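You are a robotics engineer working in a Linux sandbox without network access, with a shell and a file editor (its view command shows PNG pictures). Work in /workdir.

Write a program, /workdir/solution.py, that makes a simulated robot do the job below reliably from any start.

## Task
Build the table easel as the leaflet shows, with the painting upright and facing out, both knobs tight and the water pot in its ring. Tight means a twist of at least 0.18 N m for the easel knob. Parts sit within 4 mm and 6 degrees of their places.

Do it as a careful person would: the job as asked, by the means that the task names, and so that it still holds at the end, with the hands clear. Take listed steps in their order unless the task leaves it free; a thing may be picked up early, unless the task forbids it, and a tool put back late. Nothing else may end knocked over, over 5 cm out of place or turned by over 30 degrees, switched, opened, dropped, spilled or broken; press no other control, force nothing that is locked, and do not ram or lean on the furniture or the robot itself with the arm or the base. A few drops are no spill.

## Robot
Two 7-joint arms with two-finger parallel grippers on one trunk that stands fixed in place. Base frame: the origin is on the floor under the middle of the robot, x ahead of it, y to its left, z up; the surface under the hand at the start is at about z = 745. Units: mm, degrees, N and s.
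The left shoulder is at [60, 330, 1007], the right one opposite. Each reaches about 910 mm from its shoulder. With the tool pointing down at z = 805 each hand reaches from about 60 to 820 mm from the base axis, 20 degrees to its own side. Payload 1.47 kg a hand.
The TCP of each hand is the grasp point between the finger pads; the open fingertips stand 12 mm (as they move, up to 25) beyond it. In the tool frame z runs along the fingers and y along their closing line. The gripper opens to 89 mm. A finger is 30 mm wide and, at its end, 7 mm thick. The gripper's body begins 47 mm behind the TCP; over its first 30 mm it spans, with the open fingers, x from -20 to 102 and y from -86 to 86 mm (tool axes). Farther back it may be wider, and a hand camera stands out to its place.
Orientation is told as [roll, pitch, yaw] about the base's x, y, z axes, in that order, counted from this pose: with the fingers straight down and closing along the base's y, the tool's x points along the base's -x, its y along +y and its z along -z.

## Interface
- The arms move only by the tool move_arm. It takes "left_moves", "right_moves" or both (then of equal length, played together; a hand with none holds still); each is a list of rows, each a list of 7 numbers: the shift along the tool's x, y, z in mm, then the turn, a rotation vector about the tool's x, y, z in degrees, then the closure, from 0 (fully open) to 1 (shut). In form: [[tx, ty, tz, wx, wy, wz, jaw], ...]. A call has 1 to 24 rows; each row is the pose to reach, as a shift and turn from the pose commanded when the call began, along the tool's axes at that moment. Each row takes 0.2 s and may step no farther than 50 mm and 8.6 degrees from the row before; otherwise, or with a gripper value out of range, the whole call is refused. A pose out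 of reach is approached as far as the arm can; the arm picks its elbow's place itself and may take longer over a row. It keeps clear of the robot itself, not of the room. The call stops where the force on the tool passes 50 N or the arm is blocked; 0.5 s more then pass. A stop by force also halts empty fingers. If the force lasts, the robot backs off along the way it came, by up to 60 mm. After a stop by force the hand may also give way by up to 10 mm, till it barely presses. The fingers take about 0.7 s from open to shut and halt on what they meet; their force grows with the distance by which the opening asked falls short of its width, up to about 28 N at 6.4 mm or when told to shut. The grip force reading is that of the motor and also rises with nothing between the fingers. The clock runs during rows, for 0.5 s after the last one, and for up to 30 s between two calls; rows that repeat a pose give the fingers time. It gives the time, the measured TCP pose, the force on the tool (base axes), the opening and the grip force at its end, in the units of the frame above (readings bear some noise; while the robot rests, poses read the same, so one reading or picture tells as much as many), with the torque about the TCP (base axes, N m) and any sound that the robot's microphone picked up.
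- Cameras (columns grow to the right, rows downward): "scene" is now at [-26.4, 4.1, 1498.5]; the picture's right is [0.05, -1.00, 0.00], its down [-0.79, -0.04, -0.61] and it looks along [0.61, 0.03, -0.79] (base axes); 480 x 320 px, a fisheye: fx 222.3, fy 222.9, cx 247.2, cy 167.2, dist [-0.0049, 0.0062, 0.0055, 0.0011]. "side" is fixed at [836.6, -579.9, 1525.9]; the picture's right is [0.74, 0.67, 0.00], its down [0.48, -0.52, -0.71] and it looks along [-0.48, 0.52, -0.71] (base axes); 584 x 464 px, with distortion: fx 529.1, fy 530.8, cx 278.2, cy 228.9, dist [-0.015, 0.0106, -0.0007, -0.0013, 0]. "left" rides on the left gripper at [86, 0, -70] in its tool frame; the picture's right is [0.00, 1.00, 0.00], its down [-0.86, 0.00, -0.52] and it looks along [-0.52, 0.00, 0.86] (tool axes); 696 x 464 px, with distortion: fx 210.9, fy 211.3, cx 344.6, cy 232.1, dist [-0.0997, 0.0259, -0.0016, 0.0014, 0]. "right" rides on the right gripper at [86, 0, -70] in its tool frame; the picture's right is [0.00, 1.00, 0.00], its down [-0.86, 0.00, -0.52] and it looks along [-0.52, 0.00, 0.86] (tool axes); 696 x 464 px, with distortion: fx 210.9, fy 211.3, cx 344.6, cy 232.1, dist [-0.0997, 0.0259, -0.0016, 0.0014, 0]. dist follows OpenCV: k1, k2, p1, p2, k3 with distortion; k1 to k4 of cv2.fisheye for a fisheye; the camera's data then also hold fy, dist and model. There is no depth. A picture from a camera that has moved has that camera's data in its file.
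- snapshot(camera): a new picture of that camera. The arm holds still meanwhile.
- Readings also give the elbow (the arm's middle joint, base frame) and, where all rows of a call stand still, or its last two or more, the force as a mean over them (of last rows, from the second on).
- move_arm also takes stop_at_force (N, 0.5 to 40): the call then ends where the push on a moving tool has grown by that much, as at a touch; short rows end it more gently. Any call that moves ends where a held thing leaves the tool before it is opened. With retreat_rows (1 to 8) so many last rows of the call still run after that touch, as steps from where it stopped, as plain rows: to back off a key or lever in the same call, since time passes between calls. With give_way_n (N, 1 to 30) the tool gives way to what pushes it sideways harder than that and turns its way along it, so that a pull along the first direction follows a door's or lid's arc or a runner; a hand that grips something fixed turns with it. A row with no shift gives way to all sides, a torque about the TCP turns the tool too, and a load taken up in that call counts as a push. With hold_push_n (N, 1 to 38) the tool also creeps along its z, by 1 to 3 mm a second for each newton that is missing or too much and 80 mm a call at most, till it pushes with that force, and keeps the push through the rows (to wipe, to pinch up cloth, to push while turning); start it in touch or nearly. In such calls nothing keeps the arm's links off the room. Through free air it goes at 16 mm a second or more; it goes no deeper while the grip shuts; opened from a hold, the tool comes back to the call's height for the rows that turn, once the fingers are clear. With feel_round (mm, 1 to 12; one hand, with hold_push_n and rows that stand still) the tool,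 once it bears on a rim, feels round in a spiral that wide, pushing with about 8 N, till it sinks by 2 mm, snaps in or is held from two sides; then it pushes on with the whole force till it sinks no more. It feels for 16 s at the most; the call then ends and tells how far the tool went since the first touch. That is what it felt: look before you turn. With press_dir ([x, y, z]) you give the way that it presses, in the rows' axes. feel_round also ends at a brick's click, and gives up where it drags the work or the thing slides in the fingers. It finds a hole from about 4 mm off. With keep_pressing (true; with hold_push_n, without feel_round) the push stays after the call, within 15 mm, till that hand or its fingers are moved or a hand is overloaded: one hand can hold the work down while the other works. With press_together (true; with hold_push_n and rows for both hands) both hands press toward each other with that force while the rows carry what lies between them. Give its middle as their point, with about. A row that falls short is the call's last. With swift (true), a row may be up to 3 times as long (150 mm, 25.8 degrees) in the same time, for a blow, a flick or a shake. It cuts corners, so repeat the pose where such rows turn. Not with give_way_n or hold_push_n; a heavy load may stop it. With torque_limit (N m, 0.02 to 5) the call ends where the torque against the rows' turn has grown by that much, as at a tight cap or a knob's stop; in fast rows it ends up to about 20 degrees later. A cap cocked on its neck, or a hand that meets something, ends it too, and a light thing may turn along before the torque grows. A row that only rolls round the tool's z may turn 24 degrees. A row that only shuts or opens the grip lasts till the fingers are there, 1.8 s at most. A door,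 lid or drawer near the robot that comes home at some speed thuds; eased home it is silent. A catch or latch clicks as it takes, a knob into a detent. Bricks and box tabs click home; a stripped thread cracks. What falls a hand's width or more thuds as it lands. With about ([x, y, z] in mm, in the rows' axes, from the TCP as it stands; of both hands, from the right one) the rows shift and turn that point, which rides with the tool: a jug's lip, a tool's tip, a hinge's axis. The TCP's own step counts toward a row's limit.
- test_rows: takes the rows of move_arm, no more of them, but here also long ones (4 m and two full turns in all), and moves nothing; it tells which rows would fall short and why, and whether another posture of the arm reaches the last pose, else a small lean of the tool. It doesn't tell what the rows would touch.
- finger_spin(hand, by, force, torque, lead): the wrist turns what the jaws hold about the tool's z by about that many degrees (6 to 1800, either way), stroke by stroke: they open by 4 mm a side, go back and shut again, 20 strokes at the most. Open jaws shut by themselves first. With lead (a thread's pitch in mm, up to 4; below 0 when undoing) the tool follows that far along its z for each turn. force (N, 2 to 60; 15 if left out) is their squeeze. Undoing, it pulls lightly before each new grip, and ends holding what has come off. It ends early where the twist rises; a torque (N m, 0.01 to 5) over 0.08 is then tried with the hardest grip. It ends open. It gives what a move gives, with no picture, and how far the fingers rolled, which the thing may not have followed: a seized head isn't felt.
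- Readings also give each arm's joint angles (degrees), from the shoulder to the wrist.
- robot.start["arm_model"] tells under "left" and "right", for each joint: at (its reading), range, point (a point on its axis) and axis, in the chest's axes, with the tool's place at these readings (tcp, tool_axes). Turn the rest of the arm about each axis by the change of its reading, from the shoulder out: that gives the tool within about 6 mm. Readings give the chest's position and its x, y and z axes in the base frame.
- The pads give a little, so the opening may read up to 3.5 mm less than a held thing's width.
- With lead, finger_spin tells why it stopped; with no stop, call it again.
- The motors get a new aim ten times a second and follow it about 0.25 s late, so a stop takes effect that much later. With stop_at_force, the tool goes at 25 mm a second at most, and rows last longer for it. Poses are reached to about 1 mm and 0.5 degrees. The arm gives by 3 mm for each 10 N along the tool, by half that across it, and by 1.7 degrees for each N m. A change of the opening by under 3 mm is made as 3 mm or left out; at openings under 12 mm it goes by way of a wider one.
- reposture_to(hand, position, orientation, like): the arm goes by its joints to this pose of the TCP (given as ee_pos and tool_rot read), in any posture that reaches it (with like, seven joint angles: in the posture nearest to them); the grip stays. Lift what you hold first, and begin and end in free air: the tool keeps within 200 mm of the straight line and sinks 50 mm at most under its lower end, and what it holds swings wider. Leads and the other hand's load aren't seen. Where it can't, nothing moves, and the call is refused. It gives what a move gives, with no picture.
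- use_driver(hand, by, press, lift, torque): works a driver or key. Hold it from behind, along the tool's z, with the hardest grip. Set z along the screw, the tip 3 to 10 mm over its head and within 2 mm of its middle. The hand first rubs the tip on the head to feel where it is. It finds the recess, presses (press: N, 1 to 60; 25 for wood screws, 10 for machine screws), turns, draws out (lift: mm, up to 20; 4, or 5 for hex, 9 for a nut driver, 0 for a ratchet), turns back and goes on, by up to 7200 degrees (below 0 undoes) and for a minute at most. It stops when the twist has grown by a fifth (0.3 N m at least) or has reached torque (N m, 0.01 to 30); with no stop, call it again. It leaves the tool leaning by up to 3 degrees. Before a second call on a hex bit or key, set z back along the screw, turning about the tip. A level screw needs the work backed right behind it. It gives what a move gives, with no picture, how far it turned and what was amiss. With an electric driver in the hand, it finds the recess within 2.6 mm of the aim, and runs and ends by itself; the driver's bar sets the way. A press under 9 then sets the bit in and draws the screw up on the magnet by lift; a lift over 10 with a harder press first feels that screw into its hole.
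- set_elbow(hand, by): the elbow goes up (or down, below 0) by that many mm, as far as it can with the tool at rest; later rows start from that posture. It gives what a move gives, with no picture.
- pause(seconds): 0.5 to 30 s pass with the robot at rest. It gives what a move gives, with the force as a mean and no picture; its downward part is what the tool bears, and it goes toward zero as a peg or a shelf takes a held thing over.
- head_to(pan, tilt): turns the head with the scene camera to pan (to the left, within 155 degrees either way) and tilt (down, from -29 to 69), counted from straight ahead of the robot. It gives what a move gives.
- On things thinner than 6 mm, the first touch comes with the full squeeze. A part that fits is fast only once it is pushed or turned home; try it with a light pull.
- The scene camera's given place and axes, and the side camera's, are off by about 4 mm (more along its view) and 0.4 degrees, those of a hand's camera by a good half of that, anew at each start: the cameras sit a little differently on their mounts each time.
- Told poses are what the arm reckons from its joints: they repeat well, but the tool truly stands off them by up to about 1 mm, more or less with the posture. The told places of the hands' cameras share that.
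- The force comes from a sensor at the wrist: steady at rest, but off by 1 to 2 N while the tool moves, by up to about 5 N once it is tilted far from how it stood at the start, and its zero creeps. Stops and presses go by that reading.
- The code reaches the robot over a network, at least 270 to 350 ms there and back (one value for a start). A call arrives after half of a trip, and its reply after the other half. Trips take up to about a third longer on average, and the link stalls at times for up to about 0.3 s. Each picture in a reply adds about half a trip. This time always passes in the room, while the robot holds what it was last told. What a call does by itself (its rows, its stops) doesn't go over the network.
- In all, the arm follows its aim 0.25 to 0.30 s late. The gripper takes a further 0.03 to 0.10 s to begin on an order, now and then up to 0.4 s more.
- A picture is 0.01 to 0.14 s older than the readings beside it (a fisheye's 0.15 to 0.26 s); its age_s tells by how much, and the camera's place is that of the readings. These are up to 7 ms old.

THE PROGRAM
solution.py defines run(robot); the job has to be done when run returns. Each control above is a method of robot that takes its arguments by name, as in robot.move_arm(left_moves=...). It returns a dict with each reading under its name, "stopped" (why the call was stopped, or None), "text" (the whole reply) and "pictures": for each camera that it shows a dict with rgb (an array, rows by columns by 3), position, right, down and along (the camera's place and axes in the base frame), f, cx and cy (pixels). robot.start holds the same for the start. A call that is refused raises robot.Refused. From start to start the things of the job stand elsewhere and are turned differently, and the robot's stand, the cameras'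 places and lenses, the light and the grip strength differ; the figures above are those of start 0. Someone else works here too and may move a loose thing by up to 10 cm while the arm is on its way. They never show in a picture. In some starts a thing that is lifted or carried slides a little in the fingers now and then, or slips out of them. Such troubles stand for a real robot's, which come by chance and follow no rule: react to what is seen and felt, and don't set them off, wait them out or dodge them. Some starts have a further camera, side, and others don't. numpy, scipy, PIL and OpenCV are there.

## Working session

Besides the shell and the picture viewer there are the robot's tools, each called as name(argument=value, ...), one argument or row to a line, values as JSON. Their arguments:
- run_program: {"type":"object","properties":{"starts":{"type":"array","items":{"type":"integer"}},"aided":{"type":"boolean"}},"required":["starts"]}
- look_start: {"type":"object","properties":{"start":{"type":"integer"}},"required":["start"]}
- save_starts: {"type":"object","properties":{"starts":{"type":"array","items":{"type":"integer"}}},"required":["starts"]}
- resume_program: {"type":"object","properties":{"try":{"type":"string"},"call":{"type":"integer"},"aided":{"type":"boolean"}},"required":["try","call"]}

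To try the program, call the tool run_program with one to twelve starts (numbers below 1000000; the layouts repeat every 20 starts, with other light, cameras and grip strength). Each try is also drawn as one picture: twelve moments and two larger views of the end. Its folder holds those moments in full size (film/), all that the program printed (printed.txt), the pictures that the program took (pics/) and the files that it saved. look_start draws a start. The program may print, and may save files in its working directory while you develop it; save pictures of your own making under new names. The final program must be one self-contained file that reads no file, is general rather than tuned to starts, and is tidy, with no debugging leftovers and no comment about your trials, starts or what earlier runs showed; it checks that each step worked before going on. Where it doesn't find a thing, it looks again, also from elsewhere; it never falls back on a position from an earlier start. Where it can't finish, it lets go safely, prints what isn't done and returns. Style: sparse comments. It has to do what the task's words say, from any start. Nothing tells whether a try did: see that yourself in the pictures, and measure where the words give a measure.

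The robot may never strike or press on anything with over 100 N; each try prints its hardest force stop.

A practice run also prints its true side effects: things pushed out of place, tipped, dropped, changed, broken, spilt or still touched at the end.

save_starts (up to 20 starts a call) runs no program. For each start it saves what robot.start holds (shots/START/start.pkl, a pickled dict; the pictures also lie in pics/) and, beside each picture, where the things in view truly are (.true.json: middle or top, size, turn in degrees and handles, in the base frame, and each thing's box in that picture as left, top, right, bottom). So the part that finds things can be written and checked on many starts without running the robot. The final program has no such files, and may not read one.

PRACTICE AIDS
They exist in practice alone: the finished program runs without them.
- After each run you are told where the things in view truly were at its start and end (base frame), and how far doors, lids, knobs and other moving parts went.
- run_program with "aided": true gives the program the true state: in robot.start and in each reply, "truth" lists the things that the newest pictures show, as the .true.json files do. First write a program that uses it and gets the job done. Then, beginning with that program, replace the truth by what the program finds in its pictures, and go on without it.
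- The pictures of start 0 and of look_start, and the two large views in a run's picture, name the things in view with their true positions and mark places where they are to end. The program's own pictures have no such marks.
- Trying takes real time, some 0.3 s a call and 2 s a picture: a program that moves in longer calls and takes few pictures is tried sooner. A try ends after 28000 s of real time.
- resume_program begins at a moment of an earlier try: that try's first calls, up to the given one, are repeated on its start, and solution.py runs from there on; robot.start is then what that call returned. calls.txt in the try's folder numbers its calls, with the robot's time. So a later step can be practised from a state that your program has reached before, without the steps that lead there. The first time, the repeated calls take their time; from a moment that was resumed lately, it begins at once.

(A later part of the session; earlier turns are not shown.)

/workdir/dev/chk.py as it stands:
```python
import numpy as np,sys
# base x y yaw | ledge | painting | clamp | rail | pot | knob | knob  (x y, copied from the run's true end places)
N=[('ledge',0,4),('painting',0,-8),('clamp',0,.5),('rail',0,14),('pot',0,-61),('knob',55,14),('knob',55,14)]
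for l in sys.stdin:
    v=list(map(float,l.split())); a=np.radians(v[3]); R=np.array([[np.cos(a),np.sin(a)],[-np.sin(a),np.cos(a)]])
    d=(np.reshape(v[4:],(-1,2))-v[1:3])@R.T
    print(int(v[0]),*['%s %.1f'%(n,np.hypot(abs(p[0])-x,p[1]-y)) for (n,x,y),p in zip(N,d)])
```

View /workdir/runs/046_start373/film.png

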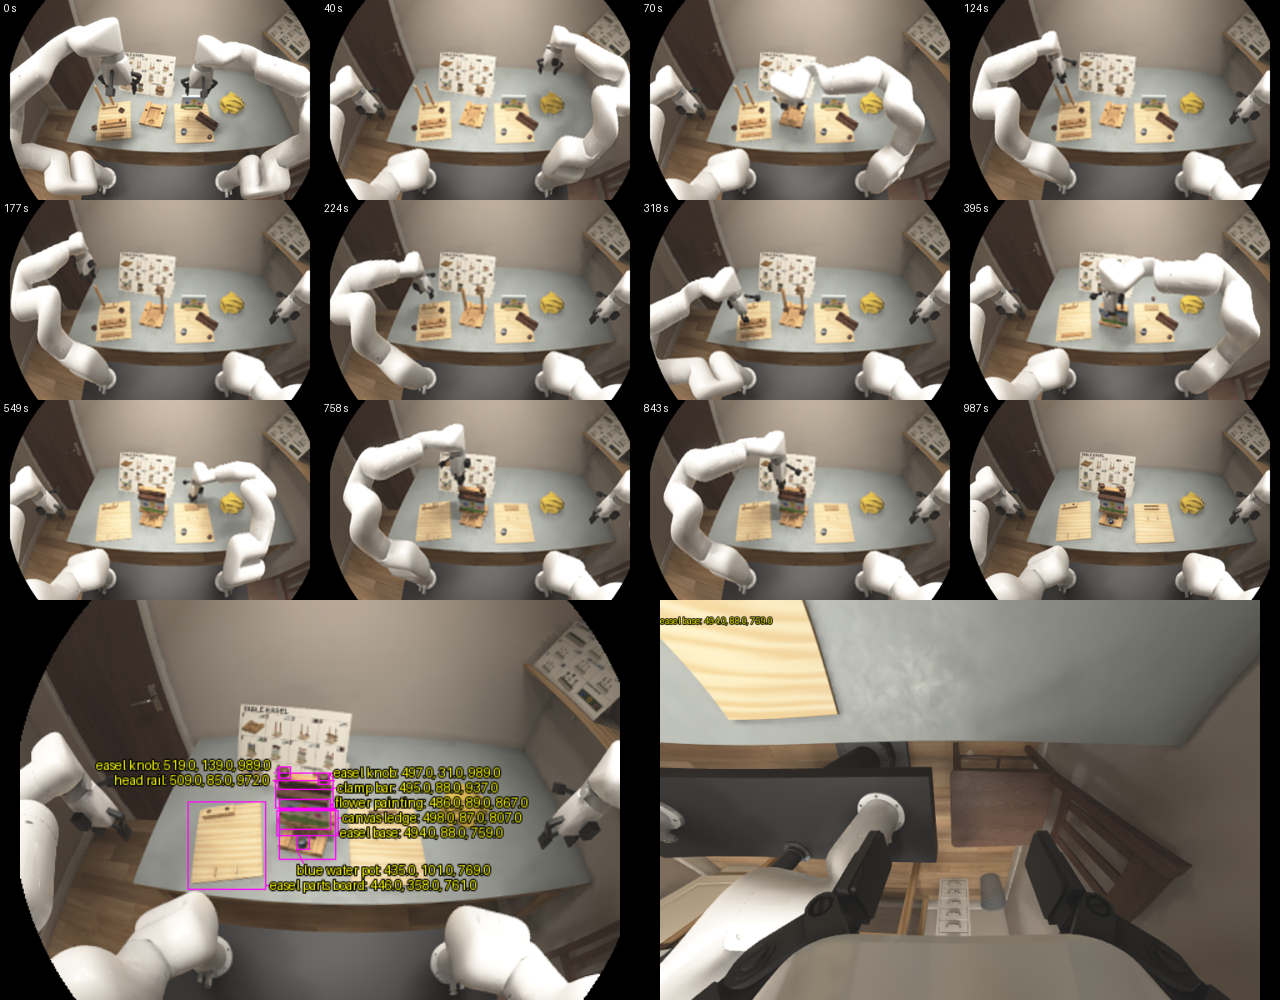

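run_program(
  starts=[376,377,378,379,380,381,382,383],
)

```text
start 376: the program ran to its end; ended at 1698 s after 842 calls; force stops 0; side effects: none; picture: runs/047_start376/film.png
truly, at the start (base frame, mm): easel base middle [460.0, -89.0, 759.0], turned -92.0 degrees; easel upright middle [575.0, 240.0, 872.0], turned -90.0 degrees; riser block middle [528.0, 334.0, 756.0], turned 38.0 degrees; easel upright middle [575.0, 170.0, 872.0], turned -90.0 degrees; riser block middle [484.0, 108.0, 764.0], turned -5.0 degrees; canvas ledge middle [422.0, 170.0, 765.0], turned -90.0 degrees; flower painting middle [570.0, -310.0, 813.0], turned -90.0 degrees; clamp bar middle [481.0, -310.0, 773.0], turned -90.0 degrees; head rail middle [340.0, 170.0, 766.0], turned -90.0 degrees; blue water pot middle [326.0, -237.0, 771.0], turned 24.0 degrees; easel knob middle [644.0, -346.0, 757.0], turned -143.0 degrees; easel knob middle [460.0, -451.0, 759.0], turned -159.0 degrees; easel parts board middle [460.0, 170.0, 761.0], turned -90.0 degrees; easel leaflet middle [773.0, -57.0, 878.0], turned -87.0 degrees; easel fittings board middle [460.0, -310.0, 758.0], turned -90.0 degrees
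truly, at the end (base frame, mm): easel base middle [459.0, -89.0, 759.0], turned -92.0 degrees; easel upright middle [477.0, -35.0, 870.0], turned -92.0 degrees; riser block middle [475.0, -34.0, 784.0], turned -1.0 degrees; easel upright middle [473.0, -144.0, 870.0], turned -92.0 degrees; riser block middle [471.0, -144.0, 784.0], turned -92.0 degrees; canvas ledge middle [464.0, -89.0, 807.0], turned -92.0 degrees; flower painting middle [451.0, -89.0, 867.0], turned -92.0 degrees; clamp bar middle [462.0, -89.0, 937.0], turned -92.0 degrees; head rail middle [476.0, -90.0, 972.0], turned -91.0 degrees; blue water pot middle [326.0, -237.0, 771.0], turned 24.0 degrees; easel knob middle [475.0, -144.0, 989.0], turned -55.0 degrees; easel knob middle [345.0, 0.0, 759.0], turned 32.0 degrees; easel fittings board middle [460.0, -310.0, 758.0], turned -90.0 degrees
A knob is tightened with 0.27 N m.
Held up: the knob does not go in.
Held up: the knob does not go in.
Held up: the knob is no longer where it was.
Held up: the knob is no longer where it was.
Held up: the knob does not go in.
Held up: the knob does not go in.
Held up: the knob does not go in.
Held up: the knob does not go in.
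Held up: the knob is no longer where it was.
Held up: the knob does not go in.
Held up: the knob does not go in.
Held up: the knob does not go in.
Held up: the knob does not go in.
Stopped, as the knob does not go in. Not in place: water pot, knob.

start 377: the program ran to its end; ended at 1034 s after 510 calls; force stops 0; side effects: none; picture: runs/047_start377/film.png
truly, at the start (base frame, mm): easel base middle [488.0, -26.0, 759.0], turned 78.0 degrees; easel upright middle [564.0, 343.0, 872.0], turned -74.0 degrees; riser block middle [512.0, 284.0, 764.0], turned -74.0 degrees; easel upright middle [584.0, 276.0, 872.0], turned -74.0 degrees; riser block middle [587.0, 195.0, 764.0], turned -74.0 degrees; canvas ledge middle [436.0, 234.0, 765.0], turned 117.0 degrees; flower painting middle [570.0, -260.0, 813.0], turned -90.0 degrees; clamp bar middle [482.0, -303.0, 773.0], turned 76.0 degrees; head rail middle [359.0, 209.0, 766.0], turned -74.0 degrees; blue water pot middle [325.0, -223.0, 771.0], turned -67.0 degrees; easel knob middle [385.0, -425.0, 757.0], turned 89.0 degrees; easel knob middle [639.0, -308.0, 757.0], turned -13.0 degrees; easel parts board middle [474.0, 243.0, 761.0], turned -74.0 degrees; easel fittings board middle [460.0, -260.0, 758.0], turned -90.0 degrees
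truly, at the end (base frame, mm): easel base middle [487.0, -26.0, 759.0], turned 78.0 degrees; easel upright middle [485.0, 30.0, 870.0], turned 77.0 degrees; riser block middle [485.0, 30.0, 784.0], turned -102.0 degrees; easel upright middle [461.0, -77.0, 870.0], turned -102.0 degrees; riser block middle [461.0, -77.0, 784.0], turned -102.0 degrees; canvas ledge middle [483.0, -25.0, 807.0], turned 78.0 degrees; flower painting middle [496.0, -28.0, 867.0], turned 77.0 degrees; clamp bar middle [486.0, -27.0, 937.0], turned 78.0 degrees; head rail middle [472.0, -24.0, 972.0], turned -102.0 degrees; blue water pot middle [547.0, -39.0, 769.0], turned -16.0 degrees; easel knob middle [485.0, 31.0, 989.0], turned 100.0 degrees; easel knob middle [461.0, -77.0, 989.0], turned -91.0 degrees
A knob is tightened with 0.26 N m.
A knob is tightened with 0.27 N m.
The easel is built.

start 378: the program ran to its end; ended at 1068 s after 553 calls; force stops 0; side effects: none; picture: runs/047_start378/film.png
truly, at the start (base frame, mm): easel base middle [423.0, 39.0, 759.0], turned -87.0 degrees; easel upright middle [495.0, 362.0, 872.0], turned -83.0 degrees; riser block middle [417.0, 395.0, 764.0], turned -6.0 degrees; easel upright middle [503.0, 292.0, 872.0], turned -83.0 degrees; riser block middle [519.0, 222.0, 764.0], turned 176.0 degrees; canvas ledge middle [351.0, 274.0, 765.0], turned -83.0 degrees; flower painting middle [522.0, -255.0, 813.0], turned -99.0 degrees; clamp bar middle [434.0, -241.0, 773.0], turned -99.0 degrees; head rail middle [270.0, 265.0, 766.0], turned -83.0 degrees; blue water pot middle [377.0, -168.0, 771.0], turned -75.0 degrees; easel knob middle [263.0, -244.0, 765.0], turned 68.0 degrees; easel knob middle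 [256.0, -302.0, 765.0], turned 41.0 degrees; easel fittings board middle [413.0, -238.0, 758.0], turned -99.0 degrees; easel parts board middle [389.0, 279.0, 761.0], turned -83.0 degrees; easel leaflet middle [733.0, 13.0, 878.0], turned -90.0 degrees
truly, at the end (base frame, mm): easel base middle [423.0, 39.0, 759.0], turned -87.0 degrees; easel upright middle [434.0, 95.0, 870.0], turned -89.0 degrees; riser block middle [434.0, 95.0, 784.0], turned -86.0 degrees; easel upright middle [440.0, -15.0, 870.0], turned -88.0 degrees; riser block middle [440.0, -15.0, 784.0], turned -177.0 degrees; canvas ledge middle [427.0, 39.0, 807.0], turned -87.0 degrees; flower painting middle [415.0, 37.0, 867.0], turned -87.0 degrees; clamp bar middle [423.0, 39.0, 937.0], turned -87.0 degrees; head rail middle [437.0, 40.0, 972.0], turned -86.0 degrees; blue water pot middle [362.0, 36.0, 769.0], turned 143.0 degrees; easel knob middle [440.0, -15.0, 989.0], turned 106.0 degrees; easel knob middle [434.0, 94.0, 989.0], turned 150.0 degrees; yellow t-shirt middle [555.0, -536.0, 773.0], its own corners (two of the hem, then the upper outer ends) [[492.0, -518.0, 747.0], [521.0, -605.0, 747.0], [551.0, -632.0, 746.0], [511.0, -454.0, 746.0]], the middle of its top edge [655.0, -557.0, 747.0], 20% lying open; easel parts board middle [389.0, 279.0, 761.0], turned -83.0 degrees
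A knob is tightened with 0.22 N m.
A knob is tightened with 0.19 N m.
The easel is built.

start 379: the program ran to its end; ended at 1043 s after 510 calls; force stops 0; side effects: none; picture: runs/047_start379/film.png
truly, at the start (base frame, mm): easel base middle [407.0, 51.0, 759.0], turned 89.0 degrees; easel upright middle [525.0, 340.0, 872.0], turned -90.0 degrees; riser block middle [516.0, 431.0, 756.0], turned 101.0 degrees; easel upright middle [525.0, 270.0, 872.0], turned -90.0 degrees; riser block middle [527.0, 194.0, 764.0], turned 86.0 degrees; canvas ledge middle [363.0, 367.0, 765.0], turned 104.0 degrees; flower painting middle [520.0, -210.0, 813.0], turned -90.0 degrees; clamp bar middle [426.0, -274.0, 772.0], turned -98.0 degrees; head rail middle [290.0, 270.0, 766.0], turned -90.0 degrees; blue water pot middle [305.0, -161.0, 771.0], turned -68.0 degrees; easel knob middle [274.0, -372.0, 757.0], turned -73.0 degrees; easel knob middle [581.0, -238.0, 757.0], turned -55.0 degrees; easel parts board middle [410.0, 270.0, 761.0], turned -90.0 degrees; easel fittings board middle [410.0, -210.0, 758.0], turned -90.0 degrees; easel leaflet middle [754.0, 91.0, 878.0], turned -83.0 degrees
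truly, at the end (base frame, mm): easel base middle [407.0, 52.0, 759.0], turned 89.0 degrees; easel upright middle [394.0, 107.0, 870.0], turned -92.0 degrees; riser block middle [394.0, 107.0, 784.0], turned 89.0 degrees; easel upright middle [391.0, -3.0, 870.0], turned -91.0 degrees; riser block middle [392.0, -3.0, 784.0], turned 89.0 degrees; canvas ledge middle [403.0, 52.0, 807.0], turned 89.0 degrees; flower painting middle [416.0, 50.0, 867.0], turned 89.0 degrees; clamp bar middle [406.0, 51.0, 937.0], turned 89.0 degrees; head rail middle [392.0, 52.0, 972.0], turned 89.0 degrees; blue water pot middle [467.0, 50.0, 769.0], turned -11.0 degrees; easel knob middle [393.0, 107.0, 989.0], turned 98.0 degrees; easel knob middle [391.0, -3.0, 989.0], turned -121.0 degrees; yellow t-shirt middle [555.0, -536.0, 773.0], its own corners (two of the hem, then the upper outer ends) [[492.0, -518.0, 747.0], [521.0, -605.0, 747.0], [551.0, -632.0, 746.0], [511.0, -454.0, 746.0]], the middle of its top edge [655.0, -557.0, 747.0], 20% lying open; easel parts board middle [410.0, 270.0, 761.0], turned -90.0 degrees
A knob is tightened with 0.26 N m.
A knob is tightened with 0.29 N m.
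The easel is built.

start 380: the program ran to its end; ended at 1050 s after 513 calls; force stops 0; side effects: none; picture: runs/047_start380/film.png
truly, at the start (base frame, mm): easel base middle [444.0, -14.0, 759.0], turned 176.0 degrees; easel upright middle [525.0, 290.0, 872.0], turned -90.0 degrees; riser block middle [524.0, 339.0, 764.0], turned -116.0 degrees; easel upright middle [525.0, 220.0, 872.0], turned -90.0 degrees; riser block middle [500.0, 144.0, 764.0], turned -39.0 degrees; canvas ledge middle [408.0, 276.0, 765.0], turned -180.0 degrees; flower painting middle [520.0, -260.0, 813.0], turned -90.0 degrees; clamp bar middle [403.0, -378.0, 767.0], turned 86.0 degrees; head rail middle [290.0, 221.0, 766.0], turned -90.0 degrees; blue water pot middle [367.0, -207.0, 771.0], turned 101.0 degrees; easel knob middle [489.0, -377.0, 765.0], turned -10.0 degrees; easel knob middle [272.0, -422.0, 757.0], turned -166.0 degrees; easel fittings board middle [410.0, -260.0, 758.0], turned -90.0 degrees; easel parts board middle [410.0, 220.0, 761.0], turned -90.0 degrees
truly, at the end (base frame, mm): easel base middle [444.0, -14.0, 759.0], turned 176.0 degrees; easel upright middle [498.0, -32.0, 870.0], turned -96.0 degrees; riser block middle [498.0, -32.0, 784.0], turned -5.0 degrees; easel upright middle [388.0, -24.0, 870.0], turned -5.0 degrees; riser block middle [388.0, -24.0, 784.0], turned -95.0 degrees; canvas ledge middle [444.0, -18.0, 807.0], turned 175.0 degrees; flower painting middle [444.0, -4.0, 867.0], turned 175.0 degrees; clamp bar middle [444.0, -14.0, 937.0], turned 175.0 degrees; head rail middle [443.0, -28.0, 972.0], turned -4.0 degrees; blue water pot middle [449.0, 47.0, 769.0], turned -88.0 degrees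; easel knob middle [388.0, -24.0, 989.0], turned -68.0 degrees; easel knob middle [498.0, -33.0, 989.0], turned -133.0 degrees; yellow t-shirt middle [555.0, -586.0, 773.0], its own corners (two of the hem, then the upper outer ends) [[492.0, -568.0, 747.0], [521.0, -655.0, 747.0], [551.0, -682.0, 746.0], [511.0, -504.0, 746.0]], the middle of its top edge [655.0, -607.0, 747.0], 20% lying open; easel fittings board middle [410.0, -260.0, 758.0], turned -90.0 degrees
Held up: the fingers missed the riser.
A knob is tightened with 0.26 N m.
A knob is tightened with 0.28 N m.
The easel is built.

start 381: the program ran to its end; ended at 1274 s after 588 calls; force stops 0; side effects: none; picture: runs/047_start381/film.png
truly, at the start (base frame, mm): easel base middle [447.0, -33.0, 759.0], turned -98.0 degrees; easel upright middle [508.0, 286.0, 872.0], turned -91.0 degrees; riser block middle [493.0, 381.0, 756.0], turned -97.0 degrees; easel upright middle [507.0, 216.0, 872.0], turned -91.0 degrees; riser block middle [319.0, 151.0, 764.0], turned 123.0 degrees; canvas ledge middle [398.0, 332.0, 765.0], turned -82.0 degrees; flower painting middle [492.0, -262.0, 813.0], turned -91.0 degrees; clamp bar middle [402.0, -261.0, 773.0], turned -91.0 degrees; head rail middle [272.0, 220.0, 766.0], turned -91.0 degrees; blue water pot middle [322.0, -217.0, 771.0], turned 143.0 degrees; easel knob middle [272.0, -421.0, 757.0], turned 152.0 degrees; easel knob middle [331.0, -416.0, 757.0], turned -159.0 degrees; easel parts board middle [392.0, 218.0, 761.0], turned -91.0 degrees; easel fittings board middle [382.0, -261.0, 758.0], turned -91.0 degrees; easel leaflet middle [752.0, 45.0, 878.0], turned -94.0 degrees
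truly, at the end (base frame, mm): easel base middle [447.0, -33.0, 759.0], turned -98.0 degrees; easel upright middle [468.0, 19.0, 870.0], turned -100.0 degrees; riser block middle [468.0, 20.0, 784.0], turned -98.0 degrees; easel upright middle [453.0, -89.0, 870.0], turned -99.0 degrees; riser block middle [453.0, -89.0, 784.0], turned -9.0 degrees; canvas ledge middle [451.0, -34.0, 807.0], turned -98.0 degrees; flower painting middle [439.0, -32.0, 867.0], turned -99.0 degrees; clamp bar middle [447.0, -33.0, 937.0], turned -98.0 degrees; head rail middle [460.0, -34.0, 972.0], turned -98.0 degrees; blue water pot middle [387.0, -25.0, 769.0], turned 5.0 degrees; easel knob middle [453.0, -89.0, 989.0], turned 112.0 degrees; easel knob middle [468.0, 19.0, 989.0], turned 96.0 degrees; yellow t-shirt middle [555.0, -586.0, 773.0], its own corners (two of the hem, then the upper outer ends) [[492.0, -568.0, 747.0], [521.0, -655.0, 747.0], [551.0, -682.0, 746.0], [511.0, -503.0, 746.0]], the middle of its top edge [655.0, -607.0, 747.0], 20% lying open; easel fittings board middle [382.0, -261.0, 758.0], turned -91.0 degrees
Held up: the knob slipped out of the fingers.
Held up: the knob is no longer where it was.
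A knob is tightened with 0.27 N m.
Held up: the knob slipped out of the fingers.
A knob is tightened with 0.29 N m.
The easel is built.

start 382: the program ran to its end; ended at 1191 s after 593 calls; force stops 0; side effects: none; picture: runs/047_start382/film.png
truly, at the start (base frame, mm): easel base middle [456.0, -10.0, 759.0], turned 82.0 degrees; easel upright middle [575.0, 290.0, 872.0], turned -90.0 degrees; riser block middle [482.0, 300.0, 764.0], turned 89.0 degrees; easel upright middle [575.0, 220.0, 872.0], turned -90.0 degrees; riser block middle [485.0, 209.0, 764.0], turned 16.0 degrees; canvas ledge middle [422.0, 220.0, 765.0], turned -90.0 degrees; flower painting middle [570.0, -260.0, 813.0], turned -90.0 degrees; clamp bar middle [425.0, -333.0, 767.0], turned -90.0 degrees; head rail middle [340.0, 220.0, 766.0], turned -90.0 degrees; blue water pot middle [322.0, -204.0, 771.0], turned 132.0 degrees; easel knob middle [489.0, -417.0, 757.0], turned 159.0 degrees; easel knob middle [329.0, -427.0, 757.0], turned 77.0 degrees; easel fittings board middle [460.0, -260.0, 758.0], turned -90.0 degrees; easel parts board middle [460.0, 220.0, 761.0], turned -90.0 degrees
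truly, at the end (base frame, mm): easel base middle [454.0, -6.0, 759.0], turned 82.0 degrees; easel upright middle [448.0, 50.0, 870.0], turned 80.0 degrees; riser block middle [448.0, 50.0, 784.0], turned -9.0 degrees; easel upright middle [432.0, -59.0, 870.0], turned 81.0 degrees; riser block middle [432.0, -59.0, 784.0], turned -99.0 degrees; canvas ledge middle [450.0, -6.0, 807.0], turned 82.0 degrees; flower painting middle [462.0, -8.0, 867.0], turned 82.0 degrees; clamp bar middle [453.0, -6.0, 937.0], turned 81.0 degrees; head rail middle [439.0, -5.0, 972.0], turned -98.0 degrees; blue water pot middle [514.0, -15.0, 769.0], turned 175.0 degrees; easel knob middle [431.0, -59.0, 989.0], turned -25.0 degrees; easel knob middle [448.0, 50.0, 989.0], turned 85.0 degrees
A knob is tightened with 0.21 N m.
A knob is tightened with 0.20 N m.
The easel is built.

start 383: the program ran to its end; ended at 1101 s after 539 calls; force stops 0; side effects: none; picture: runs/047_start383/film.png
truly, at the start (base frame, mm): easel base middle [531.0, 23.0, 759.0], turned -99.0 degrees; easel upright middle [621.0, 335.0, 872.0], turned -95.0 degrees; riser block middle [505.0, 410.0, 761.0], turned 23.0 degrees; easel upright middle [616.0, 265.0, 872.0], turned -95.0 degrees; riser block middle [571.0, 262.0, 764.0], turned -163.0 degrees; canvas ledge middle [463.0, 278.0, 765.0], turned -95.0 degrees; flower painting middle [626.0, -205.0, 813.0], turned -90.0 degrees; clamp bar middle [537.0, -206.0, 773.0], turned -90.0 degrees; head rail middle [381.0, 285.0, 766.0], turned -95.0 degrees; blue water pot middle [459.0, -199.0, 771.0], turned -96.0 degrees; easel knob middle [704.0, -255.0, 757.0], turned 155.0 degrees; easel knob middle [387.0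, -256.0, 765.0], turned -109.0 degrees; easel parts board middle [501.0, 275.0, 761.0], turned -95.0 degrees; easel fittings board middle [516.0, -206.0, 758.0], turned -90.0 degrees
truly, at the end (base frame, mm): easel base middle [531.0, 23.0, 759.0], turned -99.0 degrees; easel upright middle [553.0, 75.0, 870.0], turned 80.0 degrees; riser block middle [553.0, 76.0, 784.0], turned 80.0 degrees; easel upright middle [536.0, -33.0, 870.0], turned 81.0 degrees; riser block middle [536.0, -33.0, 784.0], turned 172.0 degrees; canvas ledge middle [534.0, 23.0, 807.0], turned -99.0 degrees; flower painting middle [522.0, 24.0, 867.0], turned -99.0 degrees; clamp bar middle [531.0, 23.0, 937.0], turned -99.0 degrees; head rail middle [544.0, 21.0, 972.0], turned -98.0 degrees; blue water pot middle [471.0, 32.0, 769.0], turned 127.0 degrees; easel knob middle [553.0, 75.0, 989.0], turned 177.0 degrees; easel knob middle [537.0, -33.0, 989.0], turned -134.0 degrees
A knob is tightened with 0.26 N m.
A knob is tightened with 0.30 N m.
Held up: the fingers missed the water pot.
The easel is built.
```

```bash
cd /workdir && cmp solution.py dev/final_v7.py && echo same && ls runs/047_start376 && ls runs/047_start376/pics | wc -l && cat runs/047_start376/printed.txt && ls dev && cat dev/mk.sh && python3 dev/chk.py <<'EOF'
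377 487 -26 78 483 -25 496 -28 486 -27 472 -24 547 -39 485 31 461 -77
378 423 39 -87 427 39 415 37 423 39 437 40 362 36 440 -15 434 94
379 407 52 89 403 52 416 50 406 51 392 52 467 50 393 107 391 -3
380 444 -14 176 444 -18 444 -4 444 -14 443 -28 449 47 388 -24 498 -33
381 447 -33 -98 451 -34 439 -32 447 -33 460 -34 387 -25 453 -89 468 19
382 454 -6 82 450 -6 462 -8 453 -6 439 -5 514 -15 431 -59 448 50
383 531 23 -99 534 23 522 24 531 23 544 21 471 32 553 75 537 -33
376 459 -89 -92 464 -89 451 -89 462 -89 476 -90
EOF
```

```text
same
calls.txt
film
film.png
pics
printed.txt
solution.py
404
A knob is tightened with 0.27 N m.
Held up: the knob does not go in.
Held up: the knob does not go in.
Held up: the knob is no longer where it was.
Held up: the knob is no longer where it was.
Held up: the knob does not go in.
Held up: the knob does not go in.
Held up: the knob does not go in.
Held up: the knob does not go in.
Held up: the knob is no longer where it was.
Held up: the knob does not go in.
Held up: the knob does not go in.
Held up: the knob does not go in.
Held up: the knob does not go in.
Stopped, as the knob does not go in. Not in place: water pot, knob.
c_parts_old.py
chk.py
dv.py
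e1.py
e2.py
e3.py
e4.py
e5.py
e6.py
e7.py
e8.py
ed.py
ex.py
final_v1.py
final_v2.py
final_v3.py
final_v4.py
final_v5.py
final_v6.py
final_v7.py
harness_last.py
kb.py
kn.py
lib0.py
m1.txt
m2.txt
m_after.txt
m_before.txt
meas.py
mk.sh
mock.py
mock2.py
mock3.py
p1.py
rp.py
rs.py
src
src_v5
src_v6
st.py
t.py
t1.py
t10.py
t11.py
t12.py
t13.py
t14.py
t15.py
t16.py
t17.py
t18.py
t19.py
t2.py
t20.py
t21.py
t22.py
t23.py
t24.py
t25.py
t26.py
t27.py
t28.py
t29.py
t3.py
t30.py
t31.py
t32.py
t33.py
t34.py
t35.py
t36.py
t37.py
t38.py
t39.py
t4.py
t40.py
t41.py
t42.py
t43.py
t44.py
t45.py
t46.py
t47.py
t48.py
t49.py
t5.py
t50.py
t51.py
t52.py
t53.py
t54.py
t55.py
t56.py
t57.py
t58.py
t59.py
t6.py
t60.py
t7.py
t8.py
t9.py
trace.py
viz.py
x1.py
#!/bin/bash
# mk.sh            -> final;   mk.sh 'STOP=3' -> with harness and extra line(s)
cd /workdir/dev; if [ -n "$1" ]; then (cat src/*.py trace.py; echo "$1") > ../solution.py; else cat src/*.py > ../solution.py; fi; python3 -m py_compile ../solution.py
377 ledge 0.2 painting 1.2 clamp 1.2 rail 1.6 pot 0.5 knob 0.4 knob 0.9
378 ledge 0.2 painting 1.6 clamp 0.5 rail 0.3 pot 0.2 knob 0.2 knob 0.7
379 ledge 0.1 painting 2.1 clamp 1.1 rail 1.0 pot 1.4 knob 1.0 knob 1.1
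380 ledge 0.3 painting 2.1 clamp 0.5 rail 0.0 pot 0.8 knob 0.2 knob 1.2
381 ledge 0.4 painting 0.1 clamp 0.5 rail 1.3 pot 0.6 knob 0.5 knob 0.7
382 ledge 0.6 painting 0.9 clamp 0.5 rail 1.5 pot 0.7 knob 1.6 knob 0.5
383 ledge 1.1 painting 1.1 clamp 0.5 rail 0.8 pot 0.6 knob 0.5 knob 0.9
376 ledge 1.0 painting 0.3 clamp 2.5 rail 3.1
```

View /workdir/runs/047_start376/film.png

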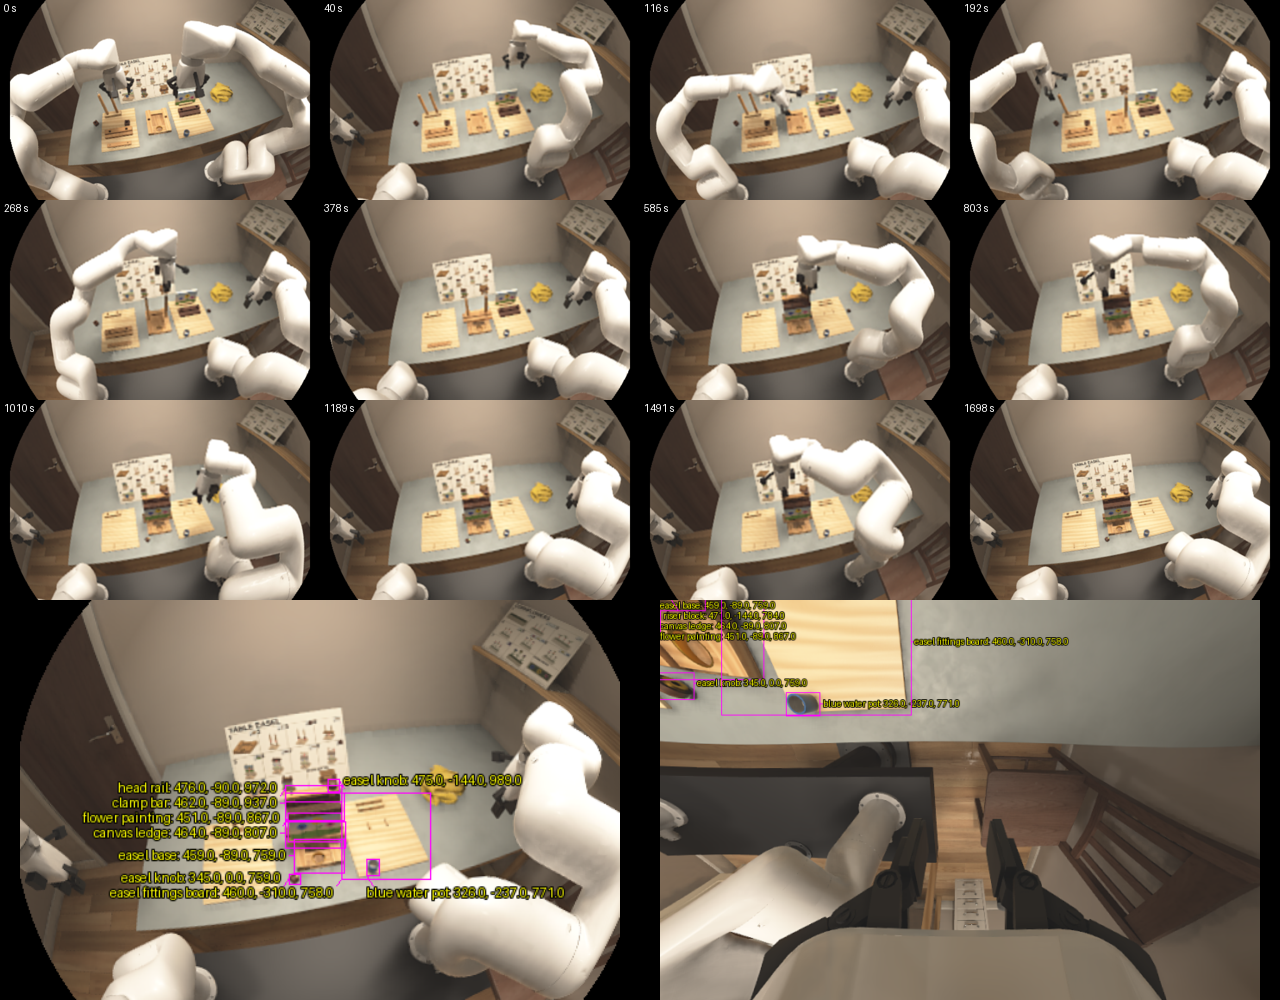

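```bash
cd /workdir && grep -n "^def \|^class \|    def " solution.py
```

```text
19:def shift(x=0.0, y=0.0, z=0.0):
25:def turn(axis, degrees=1.0):
31:def inverse(pose):
35:def apply(pose, points):
39:def placed(pose, position):
45:def raised(pose, height):
49:def flat(position, yaw):
53:def dot(a, b):
57:def length(vectors):
61:def unit(vectors):
65:def across(vectors, axes):
70:def wrap(angle, period=360.0):
74:def heading(vector):
78:def yaw_of(pose):
82:def tilt_of(pose):
86:def turn_vector(pose):
90:def distance(a, b):
94:def angle_between(a, b):
98:def blend(a, b, share):
102:def twist(step):
106:def untwist(pose):
110:def aligning(a, b):
116:def about(point, rotation):
123:def tool_pose(position, yaw, pitch=0.0):
127:def lean_and_yaw(tool):
134:def box(x0, x1, y0, y1, z0, z1):
138:def pierced(solid, *holes):
156:def square(x, y, size, z0=-99.0, z1=999.0):
160:def inside(boxes, points):
164:def crossing(boxes, points, eye):
175:def lattice(boxes, step):
184:def gap_to(boxes, points):
191:class Shape:
197:    def __init__(self, boxes=(), cylinders=(), rims=(), dome=0.0, fillers=(), spacing=3.0):
210:    def lowest(self, pose):
219:    def box_edges(self, axis):
240:    def rim(self, x, y, radius, z, up):
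245:    def hides(self, points, eye, margin=0.0):
258:    def outline(self, eye):
276:    def dome_outline(self, eye):
293:def ramp(values, start, end):
297:class View:
300:    def __init__(self, picture, mount):
312:    def pose(self):
316:    def eye(self):
319:    def project(self, points):
329:    def rays(self, pixels):
334:    def sample(self, pixels):
339:    def shows(self, points, others=()):
348:    def tones(self):
358:    def colours(self):
374:    def match(self, colour, points):
380:def step_between(a, b):
387:class Edges:
390:    def __init__(self, view, shape, pose, reach, others=(), keep=None):
414:    def search(self, reach, above, below):
434:    def misses(self, pose):
442:def leverage(pose, points, gradient):
448:def slack(mm, degrees):
452:def fit(shape, pose, views, freedom=slack(20, 20), reaches=(6, 4, 2.5, 1.5), others=(), keep=None):
468:def sweep(shape, poses, views, others=(), keep=None):
479:def agreement(shape, pose, views, others=(), keep=None):
489:class Kind(Shape):
495:    def __init__(self, name, paint, fold, tipped, *solids, **details):
502:    def period(self, pose):
506:    def painted(self, eye):
512:class Obstacle(Shape):
515:    def __init__(self, boxes):
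520:class Thing:
523:    def __init__(self, kind, pose, merit=0.0, fallen=False):
528:    def middle(self):
532:def assembly(parts):
540:def circle(radius, z, count=8):
544:def stripe(y, z):
596:def nearest_views(views, point, count):
601:def overlap(kind, pose, thing):
605:def outlines(things):
609:def at_ends(points):
614:def likeness(kind, pose, views, others=()):
625:def best_fit(kind, poses, views, others, freedom=slack(5, 6)):
632:def levelled(thing, views, others, rests=()):
643:def polish(thing, views, others):
670:def has_room(thing, others):
675:def borrows_edges(thing, views, others):
677:    def pixels(view, part):
688:def grades(values):
692:class Chart:
700:    def __init__(self, views, low, high):
709:    def sight(view):
717:    def sheet(self, height):
723:    def lay(self, z):
745:    def marks(self, kind, rest):
766:    def gather(self, marks, yaw, lift):
776:    def guesses(self, kind, known, fallen):
801:    def find(self, kind, count, known, fallen=False):
825:    def bare_spots(self):
830:    def cloth(self):
838:def find_leaflet(views):
869:class Mishap(Exception):
873:class Defeat(Exception):
877:def reach_of_tips(width):
881:def hand_shape(width):
889:def hand_balls(width):
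899:def load_balls(kind, hold):
904:class Arm:
907:    def __init__(self, robot, hand):
916:    def read(self, name):
920:    def pose(self):
925:    def roll(self):
929:    def wound_up(self):
933:    def bearing(self, point):
936:    def posture(self, poses):
955:    def call(self, control, **arguments):
961:    def unwind(self):
972:    def play(self, poses, **limits):
993:    def check_grip(self):
1007:    def go(self, *goals, step=40.0, **limits):
1015:    def put(self, *goals, **limits):
1019:    def feel(self, goal, force=2.5, step=2.0):
1024:    def spin(self, by, step, sink=0.0, **limits):
1029:    def grip(self, opening):
1035:    def let_go(self, opening, *retreat):
1039:    def take(self, thing, hold, others):
1041:        def share(pose):
1056:    def look(self, reply=None):
1065:    def follow_load(self, view, hand):
1069:        def share(pose):
1072:        def slide(drop, pivot):
1099:class Bench:
1102:    def __init__(self, robot):
1109:    def loose(self, kind):
1112:    def built_in(self, *kinds):
1115:    def standing(self, *besides):
1119:    def base(self):
1124:    def move_base(self, pose):
1129:    def gaps(self, arm, poses, balls, ignored=None):
1144:    def awkwardness(self, arm, poses, balls, ignored=None):
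1154:    def cover(arm):
1159:    def routes(self, arm, goal):
1161:        def counts(way):
1165:        def effort(way):
1192:    def route(self, arm, goal):
1211:    def sidestep(self, arm):
1217:    def drive(self, arm, goal):
1238:    def park(self, arm):
1243:    def travel(self, arm, goal):
1252:    def look_from(self, arm, poses, count):
1266:    def overview(self):
1274:    def take_stock(self, chart, kinds, fallen=False):
1283:    def find_tall_parts(self, chart):
1293:    def survey(self):
1314:    def calibrate(self, arm):
1323:        def misses(change, seen):
1334:    def locate(self, arm, thing, yaw):
1343:    def trace(self, thing, views, known):
1360:    def trace_base(self, views):
1368:    def check_base(self, views):
1381:    def check_studs(self, views):
1400:def grasps(width, places, pitches, margins=(20, 11)):
1411:def rolling_grasps(kind, quarters):
1418:def side_grasps(width, heights):
1425:def lying(kind, face, lean=(0, 0, 0)):
1430:def best_face(kind, tool, width):
1441:def spare_grasps(kind, face, lean=(0, 0, 0)):
1466:def rescue_grasps(kind, face, up):
1491:class Handler(Bench):
1492:    def pick_costs(self, arm, thing, grasp):
1501:    def place_costs(self, arm, thing, grasp, step):
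1509:    def choose(self, thing, choices, step=None):
1521:    def plan(self, thing, step):
1538:    def inspect(self, thing, step):
1547:    def fetch(self, thing, step, views):
1578:    def lift(self, arm):
1597:    def free_spot(self, arm, face, sweep):
1616:    def lay_ready(self, arm):
1622:        def arc(start, end, height):
1626:        def height(face):
1652:class Step:
1655:    def __init__(self, kind, place, method, *corners, slide=0.0):
1664:def persist(action, *arguments):
1677:class Builder(Handler):
1678:    def steps(self):
1690:    def build(self):
1695:    def attempt(self, step):
1707:    def pick_out(self, step):
1717:    def deliver(self, arm, step):
1754:    def view_seat(self, arm, part, step):
1767:    def accept(self, part, step):
1778:    def enter(arm, mouth, depth, scatter):
1792:    def press_home(arm, home, force=4.0):
1801:    def stand_in_socket(self, arm, home):
1805:        def leaning(corner, lean, out, up):
1810:        def dip(out, up):
1829:    def over_tips(self, kind, home):
1836:    def thread(self, arm, home):
1844:    def stand_in_groove(self, arm, home):
1854:    def set_in_ring(self, arm, home):
1858:    def screw_on(self, arm, home):
1888:    def tighten(arm, rest):
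1896:    def draw_home(self, arm, part, step):
1915:    def withdraw(self):
1932:def run(robot):
```

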